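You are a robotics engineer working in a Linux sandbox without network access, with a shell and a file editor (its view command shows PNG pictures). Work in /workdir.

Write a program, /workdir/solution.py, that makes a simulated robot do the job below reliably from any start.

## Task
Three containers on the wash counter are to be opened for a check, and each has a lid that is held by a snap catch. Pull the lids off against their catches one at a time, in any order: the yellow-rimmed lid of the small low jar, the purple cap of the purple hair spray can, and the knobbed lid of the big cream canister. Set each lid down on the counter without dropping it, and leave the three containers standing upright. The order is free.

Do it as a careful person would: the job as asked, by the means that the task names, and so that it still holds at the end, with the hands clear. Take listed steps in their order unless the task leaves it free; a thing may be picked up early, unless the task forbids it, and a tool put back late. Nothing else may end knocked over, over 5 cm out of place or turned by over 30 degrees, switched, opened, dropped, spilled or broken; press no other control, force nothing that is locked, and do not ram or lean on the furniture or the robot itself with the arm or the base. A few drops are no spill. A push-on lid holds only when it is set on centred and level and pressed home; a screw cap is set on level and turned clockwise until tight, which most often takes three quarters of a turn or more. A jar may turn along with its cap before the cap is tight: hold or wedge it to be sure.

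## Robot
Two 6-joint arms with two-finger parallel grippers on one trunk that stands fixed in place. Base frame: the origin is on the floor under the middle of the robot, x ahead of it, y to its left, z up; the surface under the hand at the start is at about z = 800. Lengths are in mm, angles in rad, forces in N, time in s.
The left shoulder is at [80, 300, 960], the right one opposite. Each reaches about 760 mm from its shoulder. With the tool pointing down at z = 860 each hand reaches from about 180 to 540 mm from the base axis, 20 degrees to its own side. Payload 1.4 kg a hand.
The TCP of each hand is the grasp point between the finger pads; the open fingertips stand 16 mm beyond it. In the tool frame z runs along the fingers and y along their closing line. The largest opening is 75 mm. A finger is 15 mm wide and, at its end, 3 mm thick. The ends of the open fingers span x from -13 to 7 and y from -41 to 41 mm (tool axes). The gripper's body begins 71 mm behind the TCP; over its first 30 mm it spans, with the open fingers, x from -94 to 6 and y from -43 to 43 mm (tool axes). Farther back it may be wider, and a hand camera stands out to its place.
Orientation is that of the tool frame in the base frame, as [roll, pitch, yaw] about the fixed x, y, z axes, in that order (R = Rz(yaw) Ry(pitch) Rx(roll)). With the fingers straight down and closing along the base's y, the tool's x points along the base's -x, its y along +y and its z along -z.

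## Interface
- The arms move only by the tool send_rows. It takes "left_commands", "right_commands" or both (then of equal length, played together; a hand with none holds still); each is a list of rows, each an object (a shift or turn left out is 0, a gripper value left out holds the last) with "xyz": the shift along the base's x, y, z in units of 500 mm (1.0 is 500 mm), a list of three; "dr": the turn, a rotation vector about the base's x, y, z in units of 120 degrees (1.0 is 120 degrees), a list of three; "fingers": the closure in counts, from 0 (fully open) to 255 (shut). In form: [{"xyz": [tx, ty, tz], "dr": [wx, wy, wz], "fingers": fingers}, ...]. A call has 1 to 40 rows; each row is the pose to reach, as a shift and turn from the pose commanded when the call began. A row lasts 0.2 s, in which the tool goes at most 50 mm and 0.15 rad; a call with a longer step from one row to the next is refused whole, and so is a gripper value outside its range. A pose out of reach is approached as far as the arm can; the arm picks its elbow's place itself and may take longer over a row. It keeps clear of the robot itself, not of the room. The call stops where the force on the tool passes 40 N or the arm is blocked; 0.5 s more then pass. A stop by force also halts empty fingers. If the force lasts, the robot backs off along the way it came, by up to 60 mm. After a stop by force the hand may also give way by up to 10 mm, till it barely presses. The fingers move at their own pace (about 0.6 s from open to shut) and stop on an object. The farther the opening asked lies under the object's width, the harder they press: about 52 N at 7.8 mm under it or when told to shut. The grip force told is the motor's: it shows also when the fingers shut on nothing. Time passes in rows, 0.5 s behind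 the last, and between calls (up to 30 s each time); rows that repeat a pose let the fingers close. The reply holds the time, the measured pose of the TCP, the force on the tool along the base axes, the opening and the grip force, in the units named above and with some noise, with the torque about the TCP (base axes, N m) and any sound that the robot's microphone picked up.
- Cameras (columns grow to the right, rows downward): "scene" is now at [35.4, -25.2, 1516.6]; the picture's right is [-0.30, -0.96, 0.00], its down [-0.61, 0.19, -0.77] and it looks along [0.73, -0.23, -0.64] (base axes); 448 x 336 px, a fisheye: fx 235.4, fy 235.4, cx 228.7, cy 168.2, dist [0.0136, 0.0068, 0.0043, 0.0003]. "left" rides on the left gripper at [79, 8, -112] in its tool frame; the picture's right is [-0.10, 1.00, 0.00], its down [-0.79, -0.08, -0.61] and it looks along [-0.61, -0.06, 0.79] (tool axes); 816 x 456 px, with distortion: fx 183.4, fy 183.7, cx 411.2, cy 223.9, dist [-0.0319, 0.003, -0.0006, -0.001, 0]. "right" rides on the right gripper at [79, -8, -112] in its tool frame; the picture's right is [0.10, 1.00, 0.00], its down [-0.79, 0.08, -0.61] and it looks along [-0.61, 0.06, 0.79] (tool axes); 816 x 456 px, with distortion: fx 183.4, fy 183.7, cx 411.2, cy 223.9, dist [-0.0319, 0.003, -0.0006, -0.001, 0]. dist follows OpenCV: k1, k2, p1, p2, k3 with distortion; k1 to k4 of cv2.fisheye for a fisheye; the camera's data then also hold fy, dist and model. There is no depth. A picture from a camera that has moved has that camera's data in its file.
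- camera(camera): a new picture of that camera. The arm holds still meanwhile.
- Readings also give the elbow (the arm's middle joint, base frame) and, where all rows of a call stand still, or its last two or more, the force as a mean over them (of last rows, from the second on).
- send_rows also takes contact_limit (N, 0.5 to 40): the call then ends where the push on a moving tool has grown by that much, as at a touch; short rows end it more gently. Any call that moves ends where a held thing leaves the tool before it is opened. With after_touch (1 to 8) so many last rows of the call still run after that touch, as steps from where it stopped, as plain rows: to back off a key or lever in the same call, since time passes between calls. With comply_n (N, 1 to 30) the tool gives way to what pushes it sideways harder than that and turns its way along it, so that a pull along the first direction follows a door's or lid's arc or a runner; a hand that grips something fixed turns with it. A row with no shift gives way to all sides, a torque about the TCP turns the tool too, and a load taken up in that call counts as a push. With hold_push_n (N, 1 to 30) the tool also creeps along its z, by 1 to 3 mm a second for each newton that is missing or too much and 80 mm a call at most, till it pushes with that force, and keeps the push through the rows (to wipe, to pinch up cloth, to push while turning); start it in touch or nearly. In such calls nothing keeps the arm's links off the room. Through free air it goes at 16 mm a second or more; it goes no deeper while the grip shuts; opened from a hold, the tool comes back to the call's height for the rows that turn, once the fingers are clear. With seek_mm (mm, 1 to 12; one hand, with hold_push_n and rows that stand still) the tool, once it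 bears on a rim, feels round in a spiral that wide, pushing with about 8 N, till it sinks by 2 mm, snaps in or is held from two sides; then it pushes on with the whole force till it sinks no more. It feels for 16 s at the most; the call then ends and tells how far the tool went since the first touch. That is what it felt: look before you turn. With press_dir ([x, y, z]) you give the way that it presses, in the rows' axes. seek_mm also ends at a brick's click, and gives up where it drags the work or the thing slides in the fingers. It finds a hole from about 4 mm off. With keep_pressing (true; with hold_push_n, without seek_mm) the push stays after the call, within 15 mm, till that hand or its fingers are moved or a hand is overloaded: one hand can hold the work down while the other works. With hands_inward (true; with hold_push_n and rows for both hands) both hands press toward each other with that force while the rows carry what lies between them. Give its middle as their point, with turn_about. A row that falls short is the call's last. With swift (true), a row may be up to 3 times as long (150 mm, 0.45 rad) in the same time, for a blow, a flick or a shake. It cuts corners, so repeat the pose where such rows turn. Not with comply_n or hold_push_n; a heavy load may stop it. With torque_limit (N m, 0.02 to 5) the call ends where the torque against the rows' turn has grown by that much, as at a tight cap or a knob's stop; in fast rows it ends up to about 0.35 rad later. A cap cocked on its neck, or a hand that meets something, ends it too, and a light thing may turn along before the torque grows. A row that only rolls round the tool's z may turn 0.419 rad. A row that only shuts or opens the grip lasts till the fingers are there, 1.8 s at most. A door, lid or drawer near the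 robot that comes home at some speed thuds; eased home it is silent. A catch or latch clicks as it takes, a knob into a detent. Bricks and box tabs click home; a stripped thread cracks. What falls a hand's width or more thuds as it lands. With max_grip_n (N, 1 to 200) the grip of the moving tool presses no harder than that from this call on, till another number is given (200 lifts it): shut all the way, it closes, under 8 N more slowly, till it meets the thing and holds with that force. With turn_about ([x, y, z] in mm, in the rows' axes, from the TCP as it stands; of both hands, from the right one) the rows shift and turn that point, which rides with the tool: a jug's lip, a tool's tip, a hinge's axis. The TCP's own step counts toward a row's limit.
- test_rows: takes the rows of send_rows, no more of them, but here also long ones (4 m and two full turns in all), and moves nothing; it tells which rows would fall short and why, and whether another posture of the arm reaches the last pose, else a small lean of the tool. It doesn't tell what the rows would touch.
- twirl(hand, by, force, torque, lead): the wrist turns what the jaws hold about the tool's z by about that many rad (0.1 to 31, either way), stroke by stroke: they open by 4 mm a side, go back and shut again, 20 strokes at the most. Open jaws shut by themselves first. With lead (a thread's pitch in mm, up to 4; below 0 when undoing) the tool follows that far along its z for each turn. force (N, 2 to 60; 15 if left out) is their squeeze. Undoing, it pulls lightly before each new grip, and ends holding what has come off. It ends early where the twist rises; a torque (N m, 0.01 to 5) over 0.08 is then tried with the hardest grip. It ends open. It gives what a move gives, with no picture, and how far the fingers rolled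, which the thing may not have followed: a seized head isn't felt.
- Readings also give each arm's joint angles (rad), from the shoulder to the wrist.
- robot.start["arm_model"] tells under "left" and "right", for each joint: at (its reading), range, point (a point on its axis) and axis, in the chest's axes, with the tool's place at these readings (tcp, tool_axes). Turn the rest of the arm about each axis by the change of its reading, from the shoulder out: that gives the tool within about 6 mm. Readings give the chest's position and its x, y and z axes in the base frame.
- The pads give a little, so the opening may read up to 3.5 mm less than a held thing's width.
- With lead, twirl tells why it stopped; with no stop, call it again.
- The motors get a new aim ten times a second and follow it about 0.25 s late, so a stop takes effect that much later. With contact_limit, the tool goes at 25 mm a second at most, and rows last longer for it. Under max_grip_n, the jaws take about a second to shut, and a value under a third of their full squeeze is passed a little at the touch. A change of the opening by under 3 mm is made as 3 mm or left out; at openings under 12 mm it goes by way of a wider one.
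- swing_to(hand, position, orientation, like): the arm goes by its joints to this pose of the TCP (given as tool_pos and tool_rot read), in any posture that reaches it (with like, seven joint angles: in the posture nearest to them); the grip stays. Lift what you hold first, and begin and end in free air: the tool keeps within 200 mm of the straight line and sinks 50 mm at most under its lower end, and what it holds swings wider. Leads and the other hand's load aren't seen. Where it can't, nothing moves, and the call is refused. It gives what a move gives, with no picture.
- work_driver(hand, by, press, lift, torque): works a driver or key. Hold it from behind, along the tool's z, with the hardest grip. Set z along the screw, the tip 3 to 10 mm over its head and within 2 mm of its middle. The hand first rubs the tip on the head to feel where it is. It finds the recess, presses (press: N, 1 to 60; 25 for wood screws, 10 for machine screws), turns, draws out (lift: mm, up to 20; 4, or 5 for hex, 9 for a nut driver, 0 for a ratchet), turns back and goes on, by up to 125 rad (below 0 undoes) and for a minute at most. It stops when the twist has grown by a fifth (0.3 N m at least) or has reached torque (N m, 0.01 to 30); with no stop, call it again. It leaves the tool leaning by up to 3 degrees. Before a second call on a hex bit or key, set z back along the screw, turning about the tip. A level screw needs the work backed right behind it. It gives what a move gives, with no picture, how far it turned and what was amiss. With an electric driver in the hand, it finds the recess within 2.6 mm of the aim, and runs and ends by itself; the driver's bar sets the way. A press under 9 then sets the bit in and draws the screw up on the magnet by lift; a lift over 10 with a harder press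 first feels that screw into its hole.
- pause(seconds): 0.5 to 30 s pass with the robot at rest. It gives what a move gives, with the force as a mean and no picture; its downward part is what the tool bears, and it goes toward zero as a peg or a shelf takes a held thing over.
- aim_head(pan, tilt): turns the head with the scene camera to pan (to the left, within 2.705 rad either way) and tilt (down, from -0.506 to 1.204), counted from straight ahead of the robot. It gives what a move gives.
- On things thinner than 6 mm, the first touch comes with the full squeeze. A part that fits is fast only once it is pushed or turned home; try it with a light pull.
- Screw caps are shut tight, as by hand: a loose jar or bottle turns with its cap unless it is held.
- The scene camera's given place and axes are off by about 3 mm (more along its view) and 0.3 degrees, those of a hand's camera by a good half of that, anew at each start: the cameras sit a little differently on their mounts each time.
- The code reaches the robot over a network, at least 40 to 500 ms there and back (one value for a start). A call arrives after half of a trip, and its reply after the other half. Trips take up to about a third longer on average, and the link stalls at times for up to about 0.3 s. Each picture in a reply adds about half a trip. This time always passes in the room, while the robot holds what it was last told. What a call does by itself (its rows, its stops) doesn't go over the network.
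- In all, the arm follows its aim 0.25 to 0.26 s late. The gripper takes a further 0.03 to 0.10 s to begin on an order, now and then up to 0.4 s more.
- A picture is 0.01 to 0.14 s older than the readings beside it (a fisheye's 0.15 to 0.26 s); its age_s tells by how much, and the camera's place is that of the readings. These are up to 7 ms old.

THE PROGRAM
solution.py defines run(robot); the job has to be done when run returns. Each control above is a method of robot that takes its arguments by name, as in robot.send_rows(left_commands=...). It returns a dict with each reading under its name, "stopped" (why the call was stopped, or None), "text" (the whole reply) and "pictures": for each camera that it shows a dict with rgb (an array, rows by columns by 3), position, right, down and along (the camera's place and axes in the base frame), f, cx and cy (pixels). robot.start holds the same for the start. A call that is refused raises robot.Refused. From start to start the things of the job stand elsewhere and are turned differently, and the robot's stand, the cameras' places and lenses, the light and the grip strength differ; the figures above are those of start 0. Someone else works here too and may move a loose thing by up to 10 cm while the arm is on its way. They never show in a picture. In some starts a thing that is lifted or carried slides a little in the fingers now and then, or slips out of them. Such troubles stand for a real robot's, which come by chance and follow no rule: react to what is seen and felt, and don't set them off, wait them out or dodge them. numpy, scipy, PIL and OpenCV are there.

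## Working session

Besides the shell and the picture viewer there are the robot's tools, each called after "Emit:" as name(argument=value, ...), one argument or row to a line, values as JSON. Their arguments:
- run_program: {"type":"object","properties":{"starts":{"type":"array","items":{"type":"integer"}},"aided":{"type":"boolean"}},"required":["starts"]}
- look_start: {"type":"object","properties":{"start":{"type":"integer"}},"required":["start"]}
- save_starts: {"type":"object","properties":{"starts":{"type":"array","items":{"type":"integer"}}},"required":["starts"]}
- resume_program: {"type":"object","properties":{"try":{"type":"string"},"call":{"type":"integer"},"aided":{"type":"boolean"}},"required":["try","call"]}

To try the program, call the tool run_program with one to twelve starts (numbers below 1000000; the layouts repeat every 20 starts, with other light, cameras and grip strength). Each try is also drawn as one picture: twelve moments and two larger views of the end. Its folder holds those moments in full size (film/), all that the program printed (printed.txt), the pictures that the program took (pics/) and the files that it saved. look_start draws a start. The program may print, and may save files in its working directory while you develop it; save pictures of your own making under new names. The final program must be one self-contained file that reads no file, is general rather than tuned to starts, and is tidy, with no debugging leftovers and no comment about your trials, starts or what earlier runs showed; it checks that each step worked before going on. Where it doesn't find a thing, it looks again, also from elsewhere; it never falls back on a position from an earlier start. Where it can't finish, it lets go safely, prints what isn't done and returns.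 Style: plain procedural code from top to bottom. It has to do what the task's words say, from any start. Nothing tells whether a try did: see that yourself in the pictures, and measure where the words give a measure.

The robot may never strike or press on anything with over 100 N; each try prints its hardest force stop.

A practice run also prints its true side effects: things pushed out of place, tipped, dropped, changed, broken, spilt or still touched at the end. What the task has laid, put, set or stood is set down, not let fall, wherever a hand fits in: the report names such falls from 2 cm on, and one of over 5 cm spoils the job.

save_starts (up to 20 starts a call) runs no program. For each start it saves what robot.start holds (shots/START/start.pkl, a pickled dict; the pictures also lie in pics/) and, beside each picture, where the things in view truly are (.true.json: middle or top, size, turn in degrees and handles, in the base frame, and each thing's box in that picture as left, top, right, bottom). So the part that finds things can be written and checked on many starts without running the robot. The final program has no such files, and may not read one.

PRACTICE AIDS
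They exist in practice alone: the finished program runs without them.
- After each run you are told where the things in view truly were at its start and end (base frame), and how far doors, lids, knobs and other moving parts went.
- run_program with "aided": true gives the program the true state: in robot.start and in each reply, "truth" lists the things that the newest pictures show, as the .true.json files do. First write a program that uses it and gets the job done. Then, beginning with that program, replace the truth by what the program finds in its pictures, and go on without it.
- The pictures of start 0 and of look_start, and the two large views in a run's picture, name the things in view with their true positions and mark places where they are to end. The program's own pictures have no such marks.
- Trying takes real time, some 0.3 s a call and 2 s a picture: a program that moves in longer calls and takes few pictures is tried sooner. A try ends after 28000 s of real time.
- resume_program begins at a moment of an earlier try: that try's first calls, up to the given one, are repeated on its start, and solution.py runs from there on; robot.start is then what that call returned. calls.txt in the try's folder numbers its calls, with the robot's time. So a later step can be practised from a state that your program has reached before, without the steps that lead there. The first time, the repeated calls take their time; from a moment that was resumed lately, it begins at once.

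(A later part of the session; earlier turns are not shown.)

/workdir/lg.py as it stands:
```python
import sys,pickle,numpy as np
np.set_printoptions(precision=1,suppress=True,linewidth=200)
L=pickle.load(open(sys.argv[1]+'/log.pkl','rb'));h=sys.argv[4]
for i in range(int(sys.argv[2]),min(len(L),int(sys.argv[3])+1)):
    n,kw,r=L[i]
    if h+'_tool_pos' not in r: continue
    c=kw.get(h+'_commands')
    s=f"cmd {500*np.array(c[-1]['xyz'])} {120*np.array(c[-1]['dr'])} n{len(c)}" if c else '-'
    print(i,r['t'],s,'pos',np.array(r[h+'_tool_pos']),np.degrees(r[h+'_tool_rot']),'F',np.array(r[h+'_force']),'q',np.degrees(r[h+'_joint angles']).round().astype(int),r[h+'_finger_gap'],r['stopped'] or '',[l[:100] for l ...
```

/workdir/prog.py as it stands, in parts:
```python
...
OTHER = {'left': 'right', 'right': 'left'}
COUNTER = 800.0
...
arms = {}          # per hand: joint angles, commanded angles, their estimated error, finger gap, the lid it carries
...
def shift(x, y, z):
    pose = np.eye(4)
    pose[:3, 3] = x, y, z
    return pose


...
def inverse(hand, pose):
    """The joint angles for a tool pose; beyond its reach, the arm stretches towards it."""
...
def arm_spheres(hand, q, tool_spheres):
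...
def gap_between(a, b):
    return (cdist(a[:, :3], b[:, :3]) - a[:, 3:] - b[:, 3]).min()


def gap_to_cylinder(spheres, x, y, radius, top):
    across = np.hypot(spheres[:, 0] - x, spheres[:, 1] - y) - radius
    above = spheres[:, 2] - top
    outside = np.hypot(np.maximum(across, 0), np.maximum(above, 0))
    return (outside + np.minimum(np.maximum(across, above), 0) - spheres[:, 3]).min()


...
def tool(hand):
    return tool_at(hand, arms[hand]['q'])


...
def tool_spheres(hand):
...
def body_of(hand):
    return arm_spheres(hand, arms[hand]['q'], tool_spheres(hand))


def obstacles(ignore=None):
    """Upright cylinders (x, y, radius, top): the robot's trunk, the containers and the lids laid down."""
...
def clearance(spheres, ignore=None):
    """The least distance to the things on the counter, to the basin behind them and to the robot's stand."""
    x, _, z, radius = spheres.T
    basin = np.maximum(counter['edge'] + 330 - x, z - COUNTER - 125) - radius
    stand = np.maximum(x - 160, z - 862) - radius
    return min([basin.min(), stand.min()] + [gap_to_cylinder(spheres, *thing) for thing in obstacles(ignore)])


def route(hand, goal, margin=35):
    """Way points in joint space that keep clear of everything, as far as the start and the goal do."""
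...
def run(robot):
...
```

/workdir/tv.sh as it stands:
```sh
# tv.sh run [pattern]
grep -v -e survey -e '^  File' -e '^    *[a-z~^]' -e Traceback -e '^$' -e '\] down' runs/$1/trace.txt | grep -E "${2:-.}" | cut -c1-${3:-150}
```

Emit:
run_program(
  starts=[313,314,315,316,318,319,320,324,4321,4322,4323,4325],
)

```text
start 313: the program ran to its end; ended at 226 s after 141 calls; force stops 0; side effects: none; picture: runs/025_start313/film.png
truly, at the start (base frame, mm): body butter jar middle [500.0, -50.0, 825.0], turned -90.0 degrees; hair spray can middle [526.0, 202.0, 877.0], turned -59.0 degrees; canister middle [607.0, -192.0, 869.0], turned -91.0 degrees; lid middle [526.0, 202.0, 944.0], turned -59.0 degrees; lid middle [604.0, -190.0, 945.0], turned -91.0 degrees; lid middle [500.0, -50.0, 848.0], turned -90.0 degrees; top left vanity drawer middle [600.0, 410.0, 678.0], slid to 0.0 (shut 0.0, open 465.0); top right vanity drawer middle [600.0, -504.0, 678.0], slid to 0.0 (shut 0.0, open 465.0); second left vanity drawer middle [600.0, 410.0, 547.0], slid to 0.0 (shut 0.0, open 465.0); towel middle [747.0, -65.0, 841.0], its own corners [[641.0, 117.0, 806.0], [634.0, -242.0, 814.0], [856.0, -245.0, 834.0], [856.0, 120.0, 832.0]], 45% lying open; hairbrush middle [726.0, 563.0, 820.0], turned -42.0 degrees; second right vanity drawer middle [600.0, -504.0, 547.0], slid to 0.0 (shut 0.0, open 465.0)
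truly, at the end (base frame, mm): body butter jar middle [505.0, -40.0, 825.0], turned -91.0 degrees; hair spray can middle [524.0, 199.0, 877.0], turned -60.0 degrees; canister middle [608.0, -192.0, 869.0], turned -91.0 degrees; lid middle [449.0, 343.0, 821.0], turned 30.0 degrees; lid middle [518.0, -292.0, 822.0], turned -100.0 degrees; lid middle [561.0, 460.0, 805.0], turned -58.0 degrees
truly, parts that move: top left vanity drawer slides from 0 (shut) to 465 (open) mm: 0 at the start, 0 to 0 on the way, 0 at the end; top right vanity drawer slides from 0 (shut) to 465 (open) mm: 0 at the start, 0 to 0 on the way, 0 at the end; second left vanity drawer slides from 0 (shut) to 465 (open) mm: 0 at the start, 0 to 0 on the way, 0 at the end; second right vanity drawer slides from 0 (shut) to 465 (open) mm: 0 at the start, 0 to 0 on the way, 0 at the end; third left vanity drawer slides from 0 (shut) to 465 (open) mm: 0 at the start, 0 to 0 on the way, 0 at the end; pop-up plug slides from 0 (shut) to 11 (open) mm: -0 at the start, -0 to -0 on the way, -0 at the end
The lid of the jar is off and lies on the counter.
The lid of the can is off and lies on the counter.
The lid of the canister is off and lies on the counter.

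start 314: the program ran to its end; ended at 261 s after 130 calls; force stops 0; side effects: none; picture: runs/025_start314/film.png
truly, at the start (base frame, mm): body butter jar middle [350.0, -100.0, 825.0], turned -90.0 degrees; hair spray can middle [423.0, 26.0, 877.0], turned 166.0 degrees; canister middle [457.0, -242.0, 869.0], turned -91.0 degrees; lid middle [350.0, -100.0, 848.0], turned -90.0 degrees; lid middle [454.0, -240.0, 945.0], turned -91.0 degrees; top left vanity drawer middle [450.0, 360.0, 678.0], slid to 0.0 (shut 0.0, open 465.0); lid middle [423.0, 26.0, 944.0], turned 166.0 degrees; hairbrush middle [576.0, 513.0, 820.0], turned -42.0 degrees; towel middle [597.0, -115.0, 841.0], its own corners [[491.0, 67.0, 806.0], [484.0, -292.0, 814.0], [706.0, -295.0, 834.0], [706.0, 70.0, 832.0]], 45% lying open; second left vanity drawer middle [450.0, 360.0, 547.0], slid to 0.0 (shut 0.0, open 465.0); top right vanity drawer middle [450.0, -554.0, 678.0], slid to 0.0 (shut 0.0, open 465.0)
truly, at the end (base frame, mm): body butter jar middle [355.0, -108.0, 825.0], turned -92.0 degrees; hair spray can middle [423.0, 24.0, 877.0], turned 166.0 degrees; canister middle [459.0, -243.0, 870.0], turned -91.0 degrees; lid middle [385.0, -381.0, 822.0], turned -116.0 degrees; lid middle [297.0, -202.0, 805.0], turned -72.0 degrees; top left vanity drawer middle [450.0, 360.0, 678.0], slid to 0.0 (shut 0.0, open 465.0); hairbrush middle [576.0, 513.0, 820.0], turned -42.0 degrees; top right vanity drawer middle [450.0, -554.0, 678.0], slid to 0.0 (shut 0.0, open 465.0); lid middle [321.0, 19.0, 821.0], turned 118.0 degrees; towel middle [597.0, -115.0, 841.0], its own corners [[490.0, 67.0, 806.0], [486.0, -293.0, 814.0], [706.0, -295.0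, 834.0], [706.0, 70.0, 832.0]], 45% lying open; cleaning cloth middle [685.0, -482.0, 815.0], its own corners [[628.0, -474.0, 822.0], [712.0, -496.0, 834.0], [746.0, -413.0, 804.0], [665.0, -407.0, 813.0]], 41% lying open
truly, parts that move: top left vanity drawer slides from 0 (shut) to 465 (open) mm: 0 at the start, 0 to 0 on the way, 0 at the end; second left vanity drawer slides from 0 (shut) to 465 (open) mm: 0 at the start, 0 to 0 on the way, 0 at the end; top right vanity drawer slides from 0 (shut) to 465 (open) mm: 0 at the start, 0 to 0 on the way, 0 at the end; pop-up plug slides from 0 (shut) to 11 (open) mm: -0 at the start, -0 to -0 on the way, -0 at the end; second right vanity drawer slides from 0 (shut) to 465 (open) mm: 0 at the start, 0 to 0 on the way, 0 at the end
The lid of the jar is off and lies on the counter.
The lid of the can is off and lies on the counter.
The lid of the canister is off and lies on the counter.

start 315: the program ran to its end; ended at 245 s after 155 calls; force stops 0; side effects: none; picture: runs/025_start315/film.png
truly, at the start (base frame, mm): body butter jar middle [500.0, -50.0, 825.0], turned -90.0 degrees; hair spray can middle [524.0, 108.0, 877.0], turned -51.0 degrees; canister middle [607.0, -192.0, 869.0], turned -91.0 degrees; lid middle [524.0, 108.0, 944.0], turned -51.0 degrees; lid middle [604.0, -190.0, 945.0], turned -91.0 degrees; lid middle [500.0, -50.0, 848.0], turned -90.0 degrees; top left vanity drawer middle [600.0, 410.0, 678.0], slid to 0.0 (shut 0.0, open 465.0); top right vanity drawer middle [600.0, -504.0, 678.0], slid to 0.0 (shut 0.0, open 465.0); second left vanity drawer middle [600.0, 410.0, 547.0], slid to 0.0 (shut 0.0, open 465.0); towel middle [747.0, -65.0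, 841.0], its own corners [[641.0, 117.0, 806.0], [634.0, -242.0, 814.0], [856.0, -245.0, 834.0], [856.0, 120.0, 832.0]], 45% lying open; hairbrush middle [726.0, 563.0, 820.0], turned -42.0 degrees; second right vanity drawer middle [600.0, -504.0, 547.0], slid to 0.0 (shut 0.0, open 465.0)
truly, at the end (base frame, mm): body butter jar middle [495.0, -34.0, 825.0], turned -83.0 degrees; hair spray can middle [524.0, 107.0, 877.0], turned -52.0 degrees; canister middle [608.0, -192.0, 869.0], turned -91.0 degrees; lid middle [438.0, 374.0, 805.0], turned -67.0 degrees; lid middle [464.0, -188.0, 822.0], turned -85.0 degrees; lid middle [418.0, 36.0, 821.0], turned -98.0 degrees
truly, parts that move: top left vanity drawer slides from 0 (shut) to 465 (open) mm: 0 at the start, 0 to 0 on the way, 0 at the end; top right vanity drawer slides from 0 (shut) to 465 (open) mm: 0 at the start, 0 to 0 on the way, 0 at the end; second left vanity drawer slides from 0 (shut) to 465 (open) mm: 0 at the start, 0 to 0 on the way, 0 at the end; second right vanity drawer slides from 0 (shut) to 465 (open) mm: 0 at the start, 0 to 0 on the way, 0 at the end; third left vanity drawer slides from 0 (shut) to 465 (open) mm: 0 at the start, 0 to 0 on the way, 0 at the end; pop-up plug slides from 0 (shut) to 11 (open) mm: -0 at the start, -0 to -0 on the way, -0 at the end
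The lid of the jar is off and lies on the counter.
The lid of the can is off and lies on the counter.
The lid of the canister is off and lies on the counter.

start 316: the program ran to its end; ended at 233 s after 143 calls; force stops 0; side effects: none; picture: runs/025_start316/film.png
truly, at the start (base frame, mm): body butter jar middle [450.0, -50.0, 825.0], turned -90.0 degrees; hair spray can middle [478.0, 264.0, 877.0], turned -31.0 degrees; canister middle [557.0, -192.0, 869.0], turned -91.0 degrees; lid middle [478.0, 264.0, 944.0], turned -31.0 degrees; lid middle [554.0, -190.0, 945.0], turned -91.0 degrees; lid middle [450.0, -50.0, 848.0], turned -90.0 degrees; top right vanity drawer middle [550.0, -504.0, 678.0], slid to 0.0 (shut 0.0, open 465.0); top left vanity drawer middle [550.0, 410.0, 678.0], slid to 0.0 (shut 0.0, open 465.0); towel middle [697.0, -65.0, 841.0], its own corners [[591.0, 117.0, 806.0], [584.0, -242.0, 814.0], [806.0, -245.0, 834.0], [806.0, 120.0, 832.0]], 45% lying open; cleaning cloth middle [785.0, -432.0, 815.0], its own corners [[728.0, -424.0, 822.0], [812.0, -446.0, 834.0], [846.0, -363.0, 804.0], [765.0, -357.0, 813.0]], 41% lying open; second right vanity drawer middle [550.0, -504.0, 547.0], slid to 0.0 (shut 0.0, open 465.0); second left vanity drawer middle [550.0, 410.0, 547.0], slid to 0.0 (shut 0.0, open 465.0)
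truly, at the end (base frame, mm): body butter jar middle [455.0, -50.0, 825.0], turned -97.0 degrees; hair spray can middle [479.0, 261.0, 877.0], turned -31.0 degrees; canister middle [557.0, -192.0, 869.0], turned -91.0 degrees; lid middle [402.0, 287.0, 821.0], turned 20.0 degrees; lid middle [425.0, -166.0, 822.0], turned -81.0 degrees; lid middle [405.0, 61.0, 805.0], turned -56.0 degrees; top left vanity drawer middle [550.0, 410.0, 678.0], slid to 0.0 (shut 0.0, open 465.0); top right vanity drawer middle [550.0, -504.0, 678.0], slid to 0.0 (shut 0.0, open 465.0)
truly, parts that move: top right vanity drawer slides from 0 (shut) to 465 (open) mm: 0 at the start, 0 to 0 on the way, 0 at the end; top left vanity drawer slides from 0 (shut) to 465 (open) mm: 0 at the start, 0 to 0 on the way, 0 at the end; second right vanity drawer slides from 0 (shut) to 465 (open) mm: 0 at the start, 0 to 0 on the way, 0 at the end; second left vanity drawer slides from 0 (shut) to 465 (open) mm: 0 at the start, 0 to 0 on the way, 0 at the end; pop-up plug slides from 0 (shut) to 11 (open) mm: -0 at the start, -0 to -0 on the way, -0 at the end
The lid of the jar is off and lies on the counter.
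The lid of the can is off and lies on the counter.
The lid of the canister is off and lies on the counter.

start 318: the program ran to its end; ended at 238 s after 132 calls; force stops 0; side effects: none; picture: runs/025_start318/film.png
truly, at the start (base frame, mm): body butter jar middle [400.0, -150.0, 825.0], turned -90.0 degrees; hair spray can middle [445.0, -22.0, 877.0], turned 20.0 degrees; canister middle [507.0, -292.0, 869.0], turned -91.0 degrees; lid middle [400.0, -150.0, 848.0], turned -90.0 degrees; lid middle [504.0, -290.0, 945.0], turned -91.0 degrees; top left vanity drawer middle [500.0, 310.0, 678.0], slid to 0.0 (shut 0.0, open 465.0); hairbrush middle [626.0, 463.0, 820.0], turned -42.0 degrees; lid middle [445.0, -22.0, 944.0], turned 20.0 degrees; second left vanity drawer middle [500.0, 310.0, 547.0], slid to 0.0 (shut 0.0, open 465.0); towel middle [647.0, -165.0, 841.0], its own corners [[541.0, 17.0, 806.0], [534.0, -342.0, 814.0], [756.0, -345.0, 834.0], [756.0, 20.0, 832.0]], 45% lying open; top right vanity drawer middle [500.0, -604.0, 678.0], slid to 0.0 (shut 0.0, open 465.0)
truly, at the end (base frame, mm): body butter jar middle [402.0, -159.0, 825.0], turned -95.0 degrees; hair spray can middle [443.0, -23.0, 877.0], turned 20.0 degrees; canister middle [506.0, -292.0, 869.0], turned -91.0 degrees; lid middle [372.0, -389.0, 822.0], turned -106.0 degrees; lid middle [338.0, -256.0, 805.0], turned -122.0 degrees; lid middle [339.0, -49.0, 821.0], turned -57.0 degrees; top left vanity drawer middle [500.0, 310.0, 678.0], slid to 0.0 (shut 0.0, open 465.0); hairbrush middle [626.0, 463.0, 820.0], turned -42.0 degrees; top right vanity drawer middle [500.0, -604.0, 678.0], slid to 0.0 (shut 0.0, open 465.0)
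truly, parts that move: top left vanity drawer slides from 0 (shut) to 465 (open) mm: 0 at the start, 0 to 0 on the way, 0 at the end; second left vanity drawer slides from 0 (shut) to 465 (open) mm: 0 at the start, 0 to 0 on the way, 0 at the end; top right vanity drawer slides from 0 (shut) to 465 (open) mm: 0 at the start, 0 to 0 on the way, 0 at the end; pop-up plug slides from 0 (shut) to 11 (open) mm: -0 at the start, -0 to -0 on the way, -0 at the end; second right vanity drawer slides from 0 (shut) to 465 (open) mm: 0 at the start, 0 to 0 on the way, 0 at the end
The lid of the jar is off and lies on the counter.
The lid of the can is off and lies on the counter.
The lid of the canister is off and lies on the counter.

start 319: the program ran to its end; ended at 216 s after 132 calls; force stops 0; side effects: none; picture: runs/025_start319/film.png
truly, at the start (base frame, mm): body butter jar middle [400.0, 0.0, 825.0], turned -90.0 degrees; hair spray can middle [432.0, 123.0, 877.0], turned -59.0 degrees; canister middle [507.0, -142.0, 869.0], turned -91.0 degrees; lid middle [432.0, 123.0, 944.0], turned -59.0 degrees; lid middle [504.0, -140.0, 945.0], turned -91.0 degrees; top right vanity drawer middle [500.0, -454.0, 678.0], slid to 0.0 (shut 0.0, open 465.0); top left vanity drawer middle [500.0, 460.0, 678.0], slid to 0.0 (shut 0.0, open 465.0); lid middle [400.0, 0.0, 848.0], turned -90.0 degrees; cleaning cloth middle [735.0, -382.0, 815.0], its own corners [[678.0, -374.0, 822.0], [762.0, -396.0, 834.0], [796.0, -313.0, 804.0], [715.0, -307.0, 813.0]], 41% lying open; towel middle [647.0, -15.0, 841.0], its own corners [[541.0, 167.0, 806.0], [534.0, -192.0, 814.0], [756.0, -195.0, 834.0], [756.0, 170.0, 832.0]], 45% lying open; second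 right vanity drawer middle [500.0, -454.0, 547.0], slid to 0.0 (shut 0.0, open 465.0); second left vanity drawer middle [500.0, 460.0, 547.0], slid to 0.0 (shut 0.0, open 465.0); hairbrush middle [626.0, 613.0, 820.0], turned -42.0 degrees
truly, at the end (base frame, mm): body butter jar middle [406.0, -6.0, 825.0], turned -92.0 degrees; hair spray can middle [428.0, 123.0, 877.0], turned -59.0 degrees; canister middle [506.0, -142.0, 869.0], turned -91.0 degrees; lid middle [455.0, -294.0, 822.0], turned -110.0 degrees; lid middle [346.0, -119.0, 805.0], turned -96.0 degrees; lid middle [347.0, 103.0, 821.0], turned -104.0 degrees; top right vanity drawer middle [500.0, -454.0, 678.0], slid to 0.0 (shut 0.0, open 465.0); top left vanity drawer middle [500.0, 460.0, 678.0], slid to 0.0 (shut 0.0, open 465.0); hairbrush middle [626.0, 613.0, 820.0], turned -42.0 degrees
truly, parts that move: top right vanity drawer slides from 0 (shut) to 465 (open) mm: 0 at the start, 0 to 0 on the way, 0 at the end; top left vanity drawer slides from 0 (shut) to 465 (open) mm: 0 at the start, 0 to 0 on the way, 0 at the end; second right vanity drawer slides from 0 (shut) to 465 (open) mm: 0 at the start, 0 to 0 on the way, 0 at the end; second left vanity drawer slides from 0 (shut) to 465 (open) mm: 0 at the start, 0 to 0 on the way, 0 at the end; pop-up plug slides from 0 (shut) to 11 (open) mm: -0 at the start, -0 to -0 on the way, -0 at the end
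The lid of the jar is off and lies on the counter.
The lid of the can is off and lies on the counter.
The lid of the canister is off and lies on the counter.

start 320: the program ran to its end; ended at 312 s after 151 calls; force stops 0; side effects: none; picture: runs/025_start320/film.png
truly, at the start (base frame, mm): body butter jar middle [450.0, -50.0, 825.0], turned -90.0 degrees; hair spray can middle [477.0, 119.0, 877.0], turned -12.0 degrees; canister middle [557.0, -192.0, 869.0], turned -91.0 degrees; lid middle [554.0, -190.0, 945.0], turned -91.0 degrees; lid middle [477.0, 119.0, 944.0], turned -12.0 degrees; lid middle [450.0, -50.0, 848.0], turned -90.0 degrees; top left vanity drawer middle [550.0, 410.0, 678.0], slid to 0.0 (shut 0.0, open 465.0); top right vanity drawer middle [550.0, -504.0, 678.0], slid to 0.0 (shut 0.0, open 465.0); towel middle [697.0, -65.0, 841.0], its own corners [[591.0, 117.0, 806.0], [584.0, -242.0, 814.0], [806.0, -245.0, 834.0], [806.0, 120.0, 832.0]], 45% lying open; second left vanity drawer middle [550.0, 410.0, 547.0], slid to 0.0 (shut 0.0, open 465.0); hairbrush middle [676.0, 563.0, 820.0], turned -42.0 degrees; cleaning cloth middle [785.0, -432.0, 815.0], its own corners [[728.0, -424.0, 822.0], [812.0, -446.0, 834.0], [846.0, -363.0, 804.0], [765.0, -357.0, 813.0]], 41% lying open; second right vanity drawer middle [550.0, -504.0, 547.0], slid to 0.0 (shut 0.0, open 465.0)
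truly, at the end (base frame, mm): body butter jar middle [455.0, -48.0, 825.0], turned -94.0 degrees; hair spray can middle [474.0, 117.0, 877.0], turned -13.0 degrees; canister middle [556.0, -191.0, 870.0], turned -91.0 degrees; lid middle [485.0, -312.0, 822.0], turned -101.0 degrees; lid middle [529.0, 354.0, 805.0], turned -68.0 degrees; lid middle [389.0, 54.0, 821.0], turned -53.0 degrees; top left vanity drawer middle [550.0, 410.0, 678.0], slid to 0.0 (shut 0.0, open 465.0); top right vanity drawer middle [550.0, -504.0, 678.0], slid to 0.0 (shut 0.0, open 465.0)
truly, parts that move: top left vanity drawer slides from 0 (shut) to 465 (open) mm: 0 at the start, 0 to 0 on the way, 0 at the end; top right vanity drawer slides from 0 (shut) to 465 (open) mm: 0 at the start, 0 to 0 on the way, 0 at the end; second left vanity drawer slides from 0 (shut) to 465 (open) mm: 0 at the start, 0 to 0 on the way, 0 at the end; second right vanity drawer slides from 0 (shut) to 465 (open) mm: 0 at the start, 0 to 0 on the way, 0 at the end; third left vanity drawer slides from 0 (shut) to 465 (open) mm: 0 at the start, 0 to 0 on the way, 0 at the end; pop-up plug slides from 0 (shut) to 11 (open) mm: -0 at the start, -0 to -0 on the way, -0 at the end
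The lid of the jar is off and lies on the counter.
The lid of the can is off and lies on the counter.
The lid of the canister is off and lies on the counter.

start 324: the program ran to its end; ended at 252 s after 151 calls; force stops 0; side effects: none; picture: runs/025_start324/film.png
truly, at the start (base frame, mm): body butter jar middle [400.0, -100.0, 825.0], turned -90.0 degrees; hair spray can middle [425.0, 20.0, 877.0], turned -71.0 degrees; canister middle [507.0, -242.0, 869.0], turned -91.0 degrees; lid middle [504.0, -240.0, 945.0], turned -91.0 degrees; lid middle [400.0, -100.0, 848.0], turned -90.0 degrees; top left vanity drawer middle [500.0, 360.0, 678.0], slid to 0.0 (shut 0.0, open 465.0); lid middle [425.0, 20.0, 944.0], turned -71.0 degrees; hairbrush middle [626.0, 513.0, 820.0], turned -42.0 degrees; second left vanity drawer middle [500.0, 360.0, 547.0], slid to 0.0 (shut 0.0, open 465.0); top right vanity drawer middle [500.0, -554.0, 678.0], slid to 0.0 (shut 0.0, open 465.0); towel middle [647.0, -115.0, 841.0], its own corners [[541.0, 67.0, 806.0], [534.0, -292.0, 814.0], [756.0, -295.0, 834.0], [756.0, 70.0, 832.0]], 45% lying open
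truly, at the end (base frame, mm): body butter jar middle [403.0, -95.0, 825.0], turned -94.0 degrees; hair spray can middle [425.0, 18.0, 877.0], turned -71.0 degrees; canister middle [507.0, -243.0, 869.0], turned -91.0 degrees; lid middle [363.0, -241.0, 822.0], turned -90.0 degrees; lid middle [468.0, 270.0, 805.0], turned -74.0 degrees; top left vanity drawer middle [500.0, 360.0, 678.0], slid to 0.0 (shut 0.0, open 465.0); lid middle [327.0, -23.0, 821.0], turned -123.0 degrees; hairbrush middle [626.0, 513.0, 820.0], turned -42.0 degrees; top right vanity drawer middle [500.0, -554.0, 678.0], slid to 0.0 (shut 0.0, open 465.0)
truly, parts that move: top left vanity drawer slides from 0 (shut) to 465 (open) mm: 0 at the start, 0 to 0 on the way, 0 at the end; second left vanity drawer slides from 0 (shut) to 465 (open) mm: 0 at the start, 0 to 0 on the way, 0 at the end; top right vanity drawer slides from 0 (shut) to 465 (open) mm: 0 at the start, 0 to 0 on the way, 0 at the end; third left vanity drawer slides from 0 (shut) to 465 (open) mm: 0 at the start, 0 to 0 on the way, 0 at the end; pop-up plug slides from 0 (shut) to 11 (open) mm: -0 at the start, -0 to -0 on the way, -0 at the end
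The lid of the jar is off and lies on the counter.
The lid of the can is off and lies on the counter.
The lid of the canister is off and lies on the counter.

start 4321: the program ran to its end; ended at 235 s after 151 calls; force stops 0; side effects: none; picture: runs/025_start4321/film.png
truly, at the start (base frame, mm): body butter jar middle [550.0, -150.0, 825.0], turned -90.0 degrees; hair spray can middle [601.0, 91.0, 877.0], turned 62.0 degrees; canister middle [657.0, -292.0, 869.0], turned -91.0 degrees; lid middle [550.0, -150.0, 848.0], turned -90.0 degrees; lid middle [654.0, -290.0, 945.0], turned -91.0 degrees; lid middle [601.0, 91.0, 944.0], turned 62.0 degrees; top left vanity drawer middle [650.0, 310.0, 678.0], slid to 0.0 (shut 0.0, open 465.0); hairbrush middle [776.0, 463.0, 820.0], turned -42.0 degrees; second left vanity drawer middle [650.0, 310.0, 547.0], slid to 0.0 (shut 0.0, open 465.0); towel middle [797.0, -165.0, 841.0], its own corners [[691.0, 17.0, 806.0], [684.0, -342.0, 814.0], [906.0, -345.0, 834.0], [906.0, 20.0, 832.0]], 45% lying open; top right vanity drawer middle [650.0, -604.0, 678.0], slid to 0.0 (shut 0.0, open 465.0)
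truly, at the end (base frame, mm): body butter jar middle [610.0, -185.0, 825.0], turned -85.0 degrees; hair spray can middle [602.0, 90.0, 877.0], turned 62.0 degrees; canister middle [656.0, -292.0, 869.0], turned -91.0 degrees; lid middle [496.0, -239.0, 805.0], turned -112.0 degrees; lid middle [553.0, -372.0, 822.0], turned -100.0 degrees; lid middle [509.0, -41.0, 821.0], turned 2.0 degrees
truly, parts that move: top left vanity drawer slides from 0 (shut) to 465 (open) mm: 0 at the start, 0 to 0 on the way, 0 at the end; second left vanity drawer slides from 0 (shut) to 465 (open) mm: 0 at the start, 0 to 0 on the way, 0 at the end; top right vanity drawer slides from 0 (shut) to 465 (open) mm: 0 at the start, 0 to 0 on the way, 0 at the end; pop-up plug slides from 0 (shut) to 11 (open) mm: -0 at the start, -0 to -0 on the way, -0 at the end; second right vanity drawer slides from 0 (shut) to 465 (open) mm: 0 at the start, 0 to 0 on the way, 0 at the end
The lid of the jar is off and lies on the counter.
The lid of the can is off and lies on the counter.
The lid of the canister is off and lies on the counter.

start 4322: the program ran to its end; ended at 236 s after 141 calls; force stops 0; side effects: none; picture: runs/025_start4322/film.png
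truly, at the start (base frame, mm): body butter jar middle [400.0, -100.0, 825.0], turned -90.0 degrees; hair spray can middle [483.0, 157.0, 877.0], turned -46.0 degrees; canister middle [507.0, -242.0, 869.0], turned -91.0 degrees; lid middle [483.0, 157.0, 944.0], turned -46.0 degrees; lid middle [504.0, -240.0, 945.0], turned -91.0 degrees; lid middle [400.0, -100.0, 848.0], turned -90.0 degrees; top left vanity drawer middle [500.0, 360.0, 678.0], slid to 0.0 (shut 0.0, open 465.0); hairbrush middle [626.0, 513.0, 820.0], turned -42.0 degrees; second left vanity drawer middle [500.0, 360.0, 547.0], slid to 0.0 (shut 0.0, open 465.0); top right vanity drawer middle [500.0, -554.0, 678.0], slid to 0.0 (shut 0.0, open 465.0); towel middle [647.0, -115.0, 841.0], its own corners [[541.0, 67.0, 806.0], [534.0, -292.0, 814.0], [756.0, -295.0, 834.0], [756.0, 70.0, 832.0]], 45% lying open
truly, at the end (base frame, mm): body butter jar middle [406.0, -91.0, 825.0], turned -88.0 degrees; hair spray can middle [487.0, 159.0, 877.0], turned -47.0 degrees; canister middle [506.0, -242.0, 870.0], turned -91.0 degrees; lid middle [379.0, -265.0, 822.0], turned -93.0 degrees; lid middle [403.0, 189.0, 821.0], turned -11.0 degrees; top left vanity drawer middle [500.0, 360.0, 678.0], slid to 0.0 (shut 0.0, open 465.0); hairbrush middle [626.0, 513.0, 820.0], turned -42.0 degrees; top right vanity drawer middle [500.0, -554.0, 678.0], slid to 0.0 (shut 0.0, open 465.0); lid middle [344.0, 18.0, 805.0], turned -112.0 degrees
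truly, parts that move: top left vanity drawer slides from 0 (shut) to 465 (open) mm: 0 at the start, 0 to 0 on the way, 0 at the end; second left vanity drawer slides from 0 (shut) to 465 (open) mm: 0 at the start, 0 to 0 on the way, 0 at the end; top right vanity drawer slides from 0 (shut) to 465 (open) mm: 0 at the start, 0 to 0 on the way, 0 at the end; pop-up plug slides from 0 (shut) to 11 (open) mm: -0 at the start, -0 to -0 on the way, -0 at the end; second right vanity drawer slides from 0 (shut) to 465 (open) mm: 0 at the start, 0 to 0 on the way, 0 at the end
The lid of the jar is off and lies on the counter.
The lid of the can is off and lies on the counter.
The lid of the canister is off and lies on the counter.

start 4323: the program ran to its end; ended at 233 s after 147 calls; force stops 0; side effects: none; picture: runs/025_start4323/film.png
truly, at the start (base frame, mm): body butter jar middle [450.0, 0.0, 825.0], turned -90.0 degrees; hair spray can middle [470.0, 256.0, 877.0], turned 45.0 degrees; canister middle [557.0, -142.0, 869.0], turned -91.0 degrees; lid middle [470.0, 256.0, 944.0], turned 45.0 degrees; lid middle [554.0, -140.0, 945.0], turned -91.0 degrees; top right vanity drawer middle [550.0, -454.0, 678.0], slid to 0.0 (shut 0.0, open 465.0); lid middle [450.0, 0.0, 848.0], turned -90.0 degrees; top left vanity drawer middle [550.0, 460.0, 678.0], slid to 0.0 (shut 0.0, open 465.0); second right vanity drawer middle [550.0, -454.0, 547.0], slid to 0.0 (shut 0.0, open 465.0); cleaning cloth middle [785.0, -382.0, 815.0], its own corners [[728.0, -374.0, 822.0], [812.0, -396.0, 834.0], [846.0, -313.0, 804.0], [765.0, -307.0, 813.0]], 41% lying open; towel middle [697.0, -15.0, 841.0], its own corners [[591.0, 167.0, 806.0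], [584.0, -192.0, 814.0], [806.0, -195.0, 834.0], [806.0, 170.0, 832.0]], 45% lying open; second left vanity drawer middle [550.0, 460.0, 547.0], slid to 0.0 (shut 0.0, open 465.0)
truly, at the end (base frame, mm): body butter jar middle [449.0, 1.0, 825.0], turned -92.0 degrees; hair spray can middle [468.0, 254.0, 877.0], turned 45.0 degrees; canister middle [559.0, -142.0, 869.0], turned -91.0 degrees; lid middle [404.0, 308.0, 821.0], turned 145.0 degrees; lid middle [396.0, 107.0, 805.0], turned -108.0 degrees; lid middle [414.0, -120.0, 822.0], turned -83.0 degrees; top left vanity drawer middle [550.0, 460.0, 678.0], slid to 0.0 (shut 0.0, open 465.0); top right vanity drawer middle [550.0, -454.0, 678.0], slid to 0.0 (shut 0.0, open 465.0)
truly, parts that move: top right vanity drawer slides from 0 (shut) to 465 (open) mm: 0 at the start, 0 to 0 on the way, 0 at the end; top left vanity drawer slides from 0 (shut) to 465 (open) mm: 0 at the start, 0 to 0 on the way, 0 at the end; second right vanity drawer slides from 0 (shut) to 465 (open) mm: 0 at the start, 0 to 0 on the way, 0 at the end; second left vanity drawer slides from 0 (shut) to 465 (open) mm: 0 at the start, 0 to 0 on the way, 0 at the end; pop-up plug slides from 0 (shut) to 11 (open) mm: -0 at the start, -0 to -0 on the way, -0 at the end
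The lid of the jar is off and lies on the counter.
The lid of the can is off and lies on the counter.
The lid of the canister is off and lies on the counter.

start 4325: the program ran to its end; ended at 252 s after 129 calls; force stops 0; side effects: body butter jar was pushed out of place; picture: runs/025_start4325/film.png
truly, at the start (base frame, mm): body butter jar middle [450.0, 50.0, 825.0], turned -90.0 degrees; hair spray can middle [496.0, 202.0, 877.0], turned 69.0 degrees; canister middle [557.0, -92.0, 869.0], turned -91.0 degrees; lid middle [496.0, 202.0, 944.0], turned 69.0 degrees; lid middle [450.0, 50.0, 848.0], turned -90.0 degrees; lid middle [554.0, -90.0, 945.0], turned -91.0 degrees; top right vanity drawer middle [550.0, -404.0, 678.0], slid to 0.0 (shut 0.0, open 465.0); top left vanity drawer middle [550.0, 510.0, 678.0], slid to 0.0 (shut 0.0, open 465.0); second right vanity drawer middle [550.0, -404.0, 547.0], slid to 0.0 (shut 0.0, open 465.0); cleaning cloth middle [785.0, -332.0, 815.0], its own corners [[728.0, -324.0, 822.0], [812.0, -346.0, 834.0], [846.0, -263.0, 804.0], [765.0, -257.0, 813.0]], 41% lying open; towel middle [697.0, 35.0, 841.0], its own corners [[591.0, 217.0, 806.0], [584.0, -142.0, 814.0], [806.0, -145.0, 834.0], [806.0, 220.0, 832.0]], 45% lying open; second left vanity drawer middle [550.0, 510.0, 547.0], slid to 0.0 (shut 0.0, open 465.0)
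truly, at the end (base frame, mm): body butter jar middle [417.0, -8.0, 825.0], turned -83.0 degrees; hair spray can middle [497.0, 200.0, 877.0], turned 69.0 degrees; canister middle [557.0, -87.0, 869.0], turned -93.0 degrees; lid middle [430.0, 330.0, 821.0], turned 177.0 degrees; lid middle [488.0, -249.0, 822.0], turned -106.0 degrees; lid middle [390.0, -106.0, 805.0], turned -107.0 degrees; top right vanity drawer middle [550.0, -404.0, 678.0], slid to 0.0 (shut 0.0, open 465.0); top left vanity drawer middle [550.0, 510.0, 678.0], slid to 0.0 (shut 0.0, open 465.0)
truly, parts that move: top right vanity drawer slides from 0 (shut) to 465 (open) mm: 0 at the start, 0 to 0 on the way, 0 at the end; top left vanity drawer slides from 0 (shut) to 465 (open) mm: 0 at the start, 0 to 0 on the way, 0 at the end; second right vanity drawer slides from 0 (shut) to 465 (open) mm: 0 at the start, 0 to 0 on the way, 0 at the end; second left vanity drawer slides from 0 (shut) to 465 (open) mm: 0 at the start, 0 to 0 on the way, 0 at the end; pop-up plug slides from 0 (shut) to 11 (open) mm: -0 at the start, -0 to -0 on the way, -0 at the end
Working on the jar: no free way for the left arm
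Withdrawing the left hand: no free way for the left arm
The lid of the jar is off and lies on the counter.
Not done: the jar has not been put back in its place.
The lid of the can is off and lies on the counter.
The lid of the canister is off and lies on the counter.
```

```bash
cd /workdir; grep -E 'survey jar|plan|look|moved' runs/025_start4321/trace.txt | head -8; ./tv.sh 025_start4325 . 130 | head -24; python3 lg.py runs/025_start4325 26 40 left | cut -c1-140
```

```text
[2] survey jar [ 559. -147.] 0.62 
[7] survey jar [ 559. -147.] 0.61 
[7] plan can left -90 10 aside [-75. -50.] pull 80 53 apart 16 room 50 50 
[7] plan jar left -60 None aside [-50.  50.] pull 30 25 apart 12 room 50 29 
[9] survey jar [ 557. -141.] 0.1 
[9] moved can 0 
[10] look right jar [-6.9  3.6  3.8] [ 2.2 -2.1] share 0.99 surprise 2.7 
[13] look right jar [ 0.1 -1.1 -0.8] [ 0.4 -0.9] share 0.96 surprise 1.0 
cwd /workdir/runs/025_start4325 []
[2] edge 325.0 
[7] edge 325.0 
[7] plan can left -80 10 aside [-50. -50.] pull 90 53 apart 16 room 50 50 
[7] plan jar right 70 None aside [-25. -50.] pull -5 25 apart 10 room 44 30 
[9] moved canister 1 
[10] look left jar [-1.8 11.5 -9.9] [1.  1.7] share 1.00 surprise 1.0 
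[11] settled left 1.0 
[12] look left jar [ 2.7 -0.3  1.1] [ 0.2 -0.1] share 0.99 surprise 0.5 
[13] settled left 1.3 
[14] take left 70.5 
[17] tipped 
[19] moved canister 1 
[20] look right jar [-8.   3.1 -5.1] [-0.2  1.7] share 0.65 surprise 0.7 
[21] settled right 1.4 
[22] look right jar [ 0.1  1.9 -0. ] [-0.  1.] share 0.61 surprise 0.6 
[23] settled right 1.0 
[24] take right 61.1 
[25] pull 1 rise -0.7 
[26] pull 2 rise -0.6 
[27] pull 3 rise -0.7 
   # 28 49.1 send_rows ['heard: pop']
[28] pull 4 rise 6.1 
[29] off 23.3 
26 45.5 cmd [3.3 0.5 3. ] [-0.2 -0.7  0.2] n6 pos [436.8  44.3 861.6] [-146.2   10.4 -173. ] F [-4.6  0.5 -2.5] q [23 32  0 99 23 66 32] 70.
27 47.3 cmd [3.2 0.5 3.1] [-0.2 -0.7  0.2] n6 pos [436.7  44.4 861.5] [-146.2   10.3 -173. ] F [-4.9 -0.6 -3.3] q [23 32  0 99 23 66 32] 70.
28 49.1 cmd [3.2 0.1 3.3] [ 1.2 -0.9  0.1] n6 pos [445.9  43.1 868.3] [-145.6   11.7 -172.4] F [-2.8  1.4 -2.1] q [23 32  0 98 23 66 33] 70.
29 50.3 cmd [-6.8 14.9 13.6] [ 0.5  2.  -1.1] n3 pos [441.2  57.7 880.9] [-146.5   10.2 -173.1] F [ 0.5 -0.9 -2.5] q [21 30  0 96 28 65 30] 
30 51.9 - pos [441.3  57.7 881. ] [-146.5   10.2 -173.1] F [ 0.  -1.2 -2.4] q [21 30  0 96 28 65 30] 70.5  
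34 79.7 - pos [442.2  57.6 883.4] [-146.3   10.5 -173.1] F [ 1.2 -0.6 -1.5] q [21 30  0 96 28 65 30] 70.5  
35 81.3 - pos [442.3  57.7 883.5] [-146.3   10.5 -173.1] F [ 0.2 -0.8 -1.9] q [21 30  0 96 28 65 30] 70.5  
36 83.5 - pos [442.3  57.6 883.6] [-146.3   10.5 -173.1] F [ 1.9 -0.6 -1.5] q [21 30  0 96 28 65 30] 70.5  
37 88.4 - pos [442.5  57.6 883.9] [-146.3   10.5 -173.1] F [ 0.6 -0.7 -2.3] q [21 30  0 96 28 65 30] 70.5  
39 95.5 cmd [ -51.9 -155.5  -37. ] [ 31.8 -16.  -17.1] n31 pos [391.6 -97.  857.8] [179.7  23.3 158.9] F [-1.2  2.9  0.6] q [ 52  49   0  62
40 97.3 cmd [ -2.4   1.9 -37.9] [ 0.7  0.2 -0.3] n6 pos [389.7 -96.  820. ] [179.   22.6 158.3] F [-3.2  3.3  0.7] q [ 52  52   0  66  42 10
```

View /workdir/runs/025_start4325/film.png

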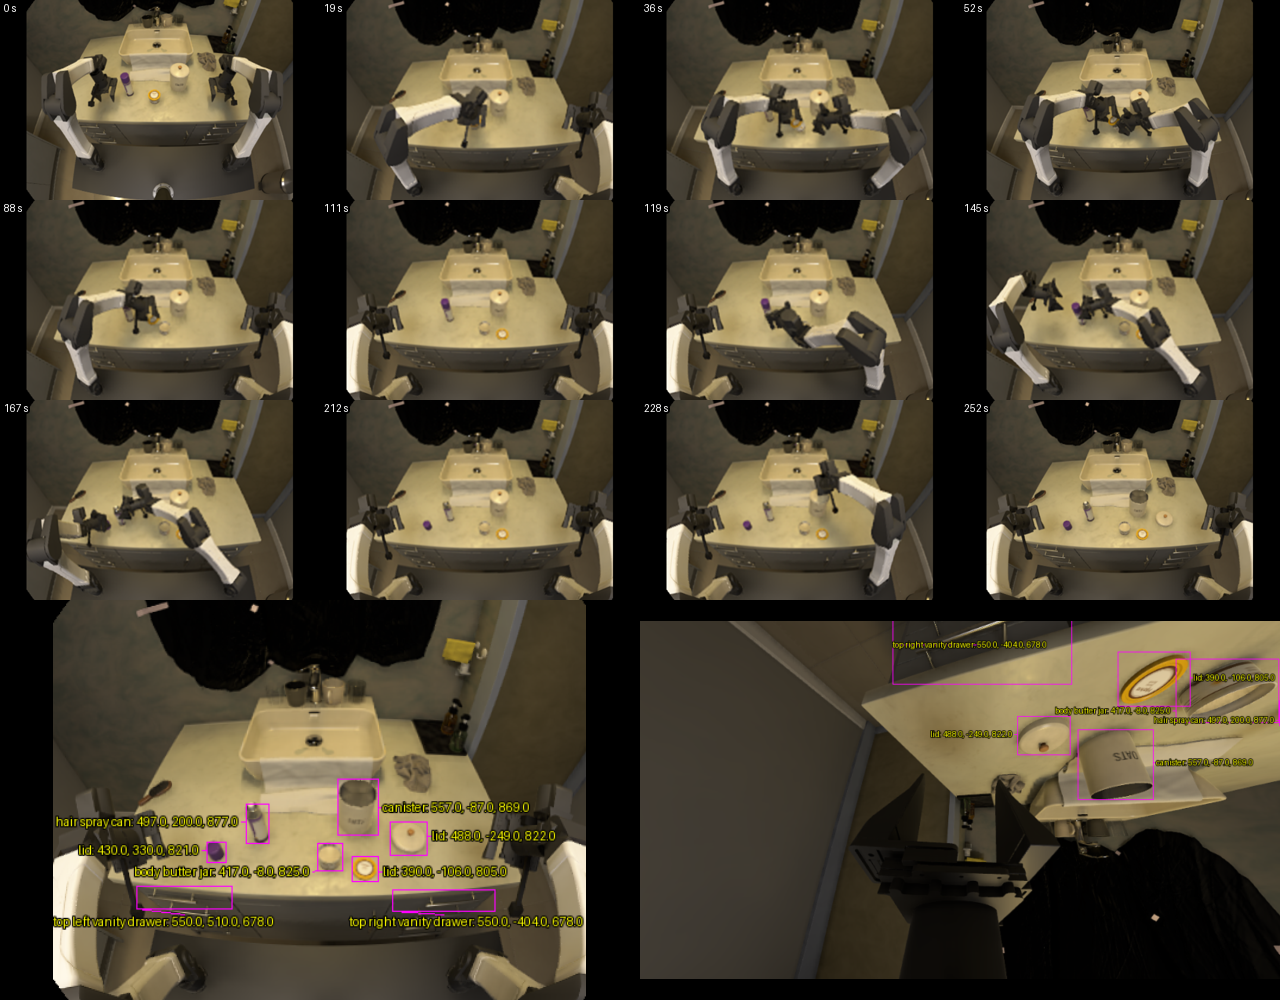

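```bash
cd /workdir; ls runs/025_start4321/pics/*scene.png | tr '\n' ' ' | sed 's#runs/025_start4321/pics/##g'; python3 - <<'E'
import glob,cv2,numpy as np,json
fs=sorted(glob.glob('runs/025_start4321/pics/*scene.png'))[2:]
ims=[]
for f in fs:
    im=cv2.imread(f)[95:215,170:350];im=cv2.resize(im,None,fx=1.75,fy=1.75,interpolation=cv2.INTER_CUBIC);cv2.putText(im,f[-13:-10],(3,14),0,0.5,(0,255,0));ims.append(im)
while len(ims)%4: ims.append(ims[0]*0)
cv2.imwrite('a.png',np.vstack([np.hstack(ims[i:i+4]) for i in range(0,len(ims),4)]))
E
./tv.sh 025_start4321 'right [0-9]|home|landed|lid |spot|carried' 100
```

```text
000_scene.png 002_scene.png 008_scene.png 011_scene.png 025_scene.png 046_scene.png 085_scene.png 086_scene.png 089_scene.png 111_scene.png 121_scene.png 153_scene.png 154_scene.png 156_scene.png 167_scene.png 180_scene.png [12] settled right 2.3 
[14] settled right 0.9 
[15] take right 70.2 
[37] spot [ 495. -240.] 
[46] landed 
[52] carried 
[58] landed 
[58] home 
[60] right 25 
[61] right 15 
[62] right 5 
[63] right 0 
[68] lid jar 0 5 [ 504. -236.] 0.59 [ 495. -240.] 
[82] carried 
[88] landed 
[92] settled right 2.4 
[94] settled right 1.2 
[95] take right 46.8 
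[99] spot [500. -40.] 
[108] landed 
[114] carried 
[121] landed 
[126] lid can 0 30 [518. -38.] 0.57 [500. -40.] 
[131] settled right 1.3 
[135] settled right 1.3 
[136] take right 19.5 
[139] spot [ 550. -375.] 
[146] landed 
[151] lid canister 0 39 [ 559. -369.] 0.78 [ 550. -375.] 
```

View /workdir/a.png

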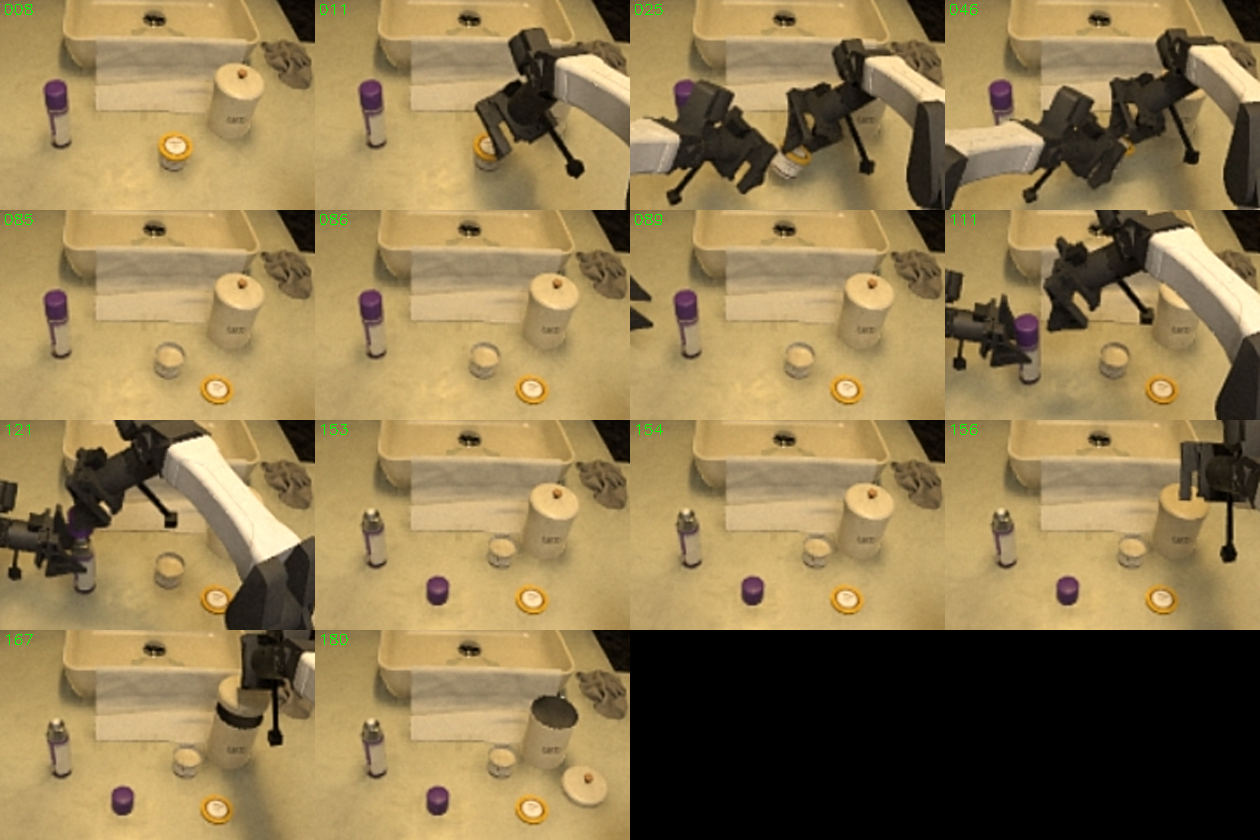

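```bash
cd /workdir; cat > replay.py <<'E'
import pickle,numpy as np,prog
np.set_printoptions(precision=1,suppress=True,linewidth=170)
class Done(Exception): pass
class Fake:
    class Refused(Exception): pass
    def __init__(s,run,upto): s.L=pickle.load(open(f'runs/{run}/log.pkl','rb'));s.i=0;s.start=s.L[0][2];s.upto=upto
    def __getattr__(s,n):
        def call(**kw):
            s.i+=1
            assert s.L[s.i][0]==n,(s.i,n,s.L[s.i][0])
            return s.L[s.i][2]
        return call
def until(run,tag,nth=1):
    """replays until the nth trace with this tag; returns (robot, caller frame locals)"""
    import sys,copy
    R=Fake(run,0);c=[0];box={}
    def trace(*w,picture=None):
        if w[0]==tag:
            c[0]+=1
            if c[0]==nth and not box:
                box.update(loc=dict(sys._getframe(1).f_locals),state=copy.deepcopy([prog.arms,prog.places,prog.homes,prog.unlatched,prog.laid,prog.job]),i=R.i)
        if box: raise Done
    prog.trace=trace
    try: prog.run(R)
    except (Done,AssertionError): pass
    for d,v in zip([prog.arms,prog.places,prog.homes,prog.unlatched,prog.laid,prog.job],box['state']): d.clear();d.update(v)
    prog.trace=lambda *a,**k:None;R.i=box['i']
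    return R,box['loc']
E
cat > t1.py <<'E'
from replay import *
from prog import *
import time
R,loc=until('025_start4325','spot')
hand=loc['hand'];pose=shift(0,0,45)@loc['pose'];print(loc['spot'],places,tool(hand)[:3,3])
goal=inverse(hand,pose);start=arms[hand]['q'];print(np.degrees(start),np.degrees(goal))
spheres,other=tool_spheres(hand),body_of(OTHER[hand])
def room_at(q):
    body=arm_spheres(hand,q,spheres)
    return np.array([(body[:,2]-body[:,3]).min()-COUNTER,gap_between(body,other)]+[gap_to_cylinder(body,*t) for t in obstacles()]+[clearance(body)])
for s in (0,.02,.05,.1,.2,.4,.6,.8,.9,.95,1): print(s,room_at(start+s*(goal-start)))
for z in (10,20,40,80,120): print('up',z,room_at(inverse(hand,shift(0,0,z)@tool(hand))),np.abs(inverse(hand,shift(0,0,z)@tool(hand))-start).max().round(2), room_at(inverse(hand,shift(0,0,z)@pose)))
t=time.time()
try: print(route(hand,goal))
except Setback as e: print(e)
print(time.time()-t)
E
python3 t1.py
```

```text
[510. 460.] {'jar': array([430.,  -3.]), 'can': array([496.4, 196.8]), 'canister': array([559., -94.])} [442.5  50.2 888.8]
[-21.8  29.2  96.   27.7 -24.8 -30.4] [19.6 35.  86.6 33.7 -0.2 -0. ]
0 [ 54.   19.3 133.   27.9  33.   45.9  87.2 131.2  27.9]
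0.02 [ 53.3  24.3 133.7  30.7  26.4  39.4  90.  134.   26.4]
0.05 [ 52.2  33.9 134.7  33.6  16.7  29.7  95.3 139.3  16.7]
0.1 [ 50.5  51.  136.3  40.7   1.1  14.  105.5 149.5   1.1]
0.2 [ 47.5  88.8 137.8  70.6 -26.8 -14.8 131.8 175.8 -26.8]
0.4 [ 43.3 169.5 140.7 150.2 -26.6 -14.6 202.5 246.5 -26.6]
0.6 [ 41.5 247.6 143.5 231.4  30.4  42.4 284.4 328.4  30.4]
0.8 [ 41.9 315.1 146.2 309.7 108.8 120.8 367.6 411.6  50. ]
0.9 [ 43.  348.4 147.5 348.1 146.3 158.3 409.6 453.6  50. ]
0.95 [ 43.8 363.1 148.1 366.  165.  177.  428.5 472.5  50. ]
1 [ 44.7 365.4 148.7 383.1 183.7 195.7 447.5 491.5  50. ]
up 10 [ 64.   16.9 133.   35.4  34.3  46.3  87.2 131.2  34.3] 0.04 [ 54.7 365.9 148.7 385.2 183.7 195.7 447.5 491.5  50. ]
up 20 [ 74.   14.7 133.1  42.   34.3  46.5  87.2 131.2  34.3] 0.07 [ 64.7 366.4 148.7 387.6 183.7 195.7 447.5 491.5  50. ]
up 40 [ 94.   11.3 133.1  56.   38.6  51.6  87.2 131.2  38.6] 0.14 [ 84.7 367.2 148.7 391.2 183.8 196.  448.  491.5  50. ]
up 80 [112.   27.8 133.   90.3  59.2  72.   88.5 131.2  50. ] 0.29 [112.  367.9 148.7 397.3 188.5 201.  451.  493.2  50. ]
up 120 [112.   36.5 133.  127.4  83.3  95.6 102.  135.9  50. ] 0.45 [112.  367.4 148.7 397.3 193.5 206.1 454.2 496.4  50. ]
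no free way for the left arm
8.853276491165161
```

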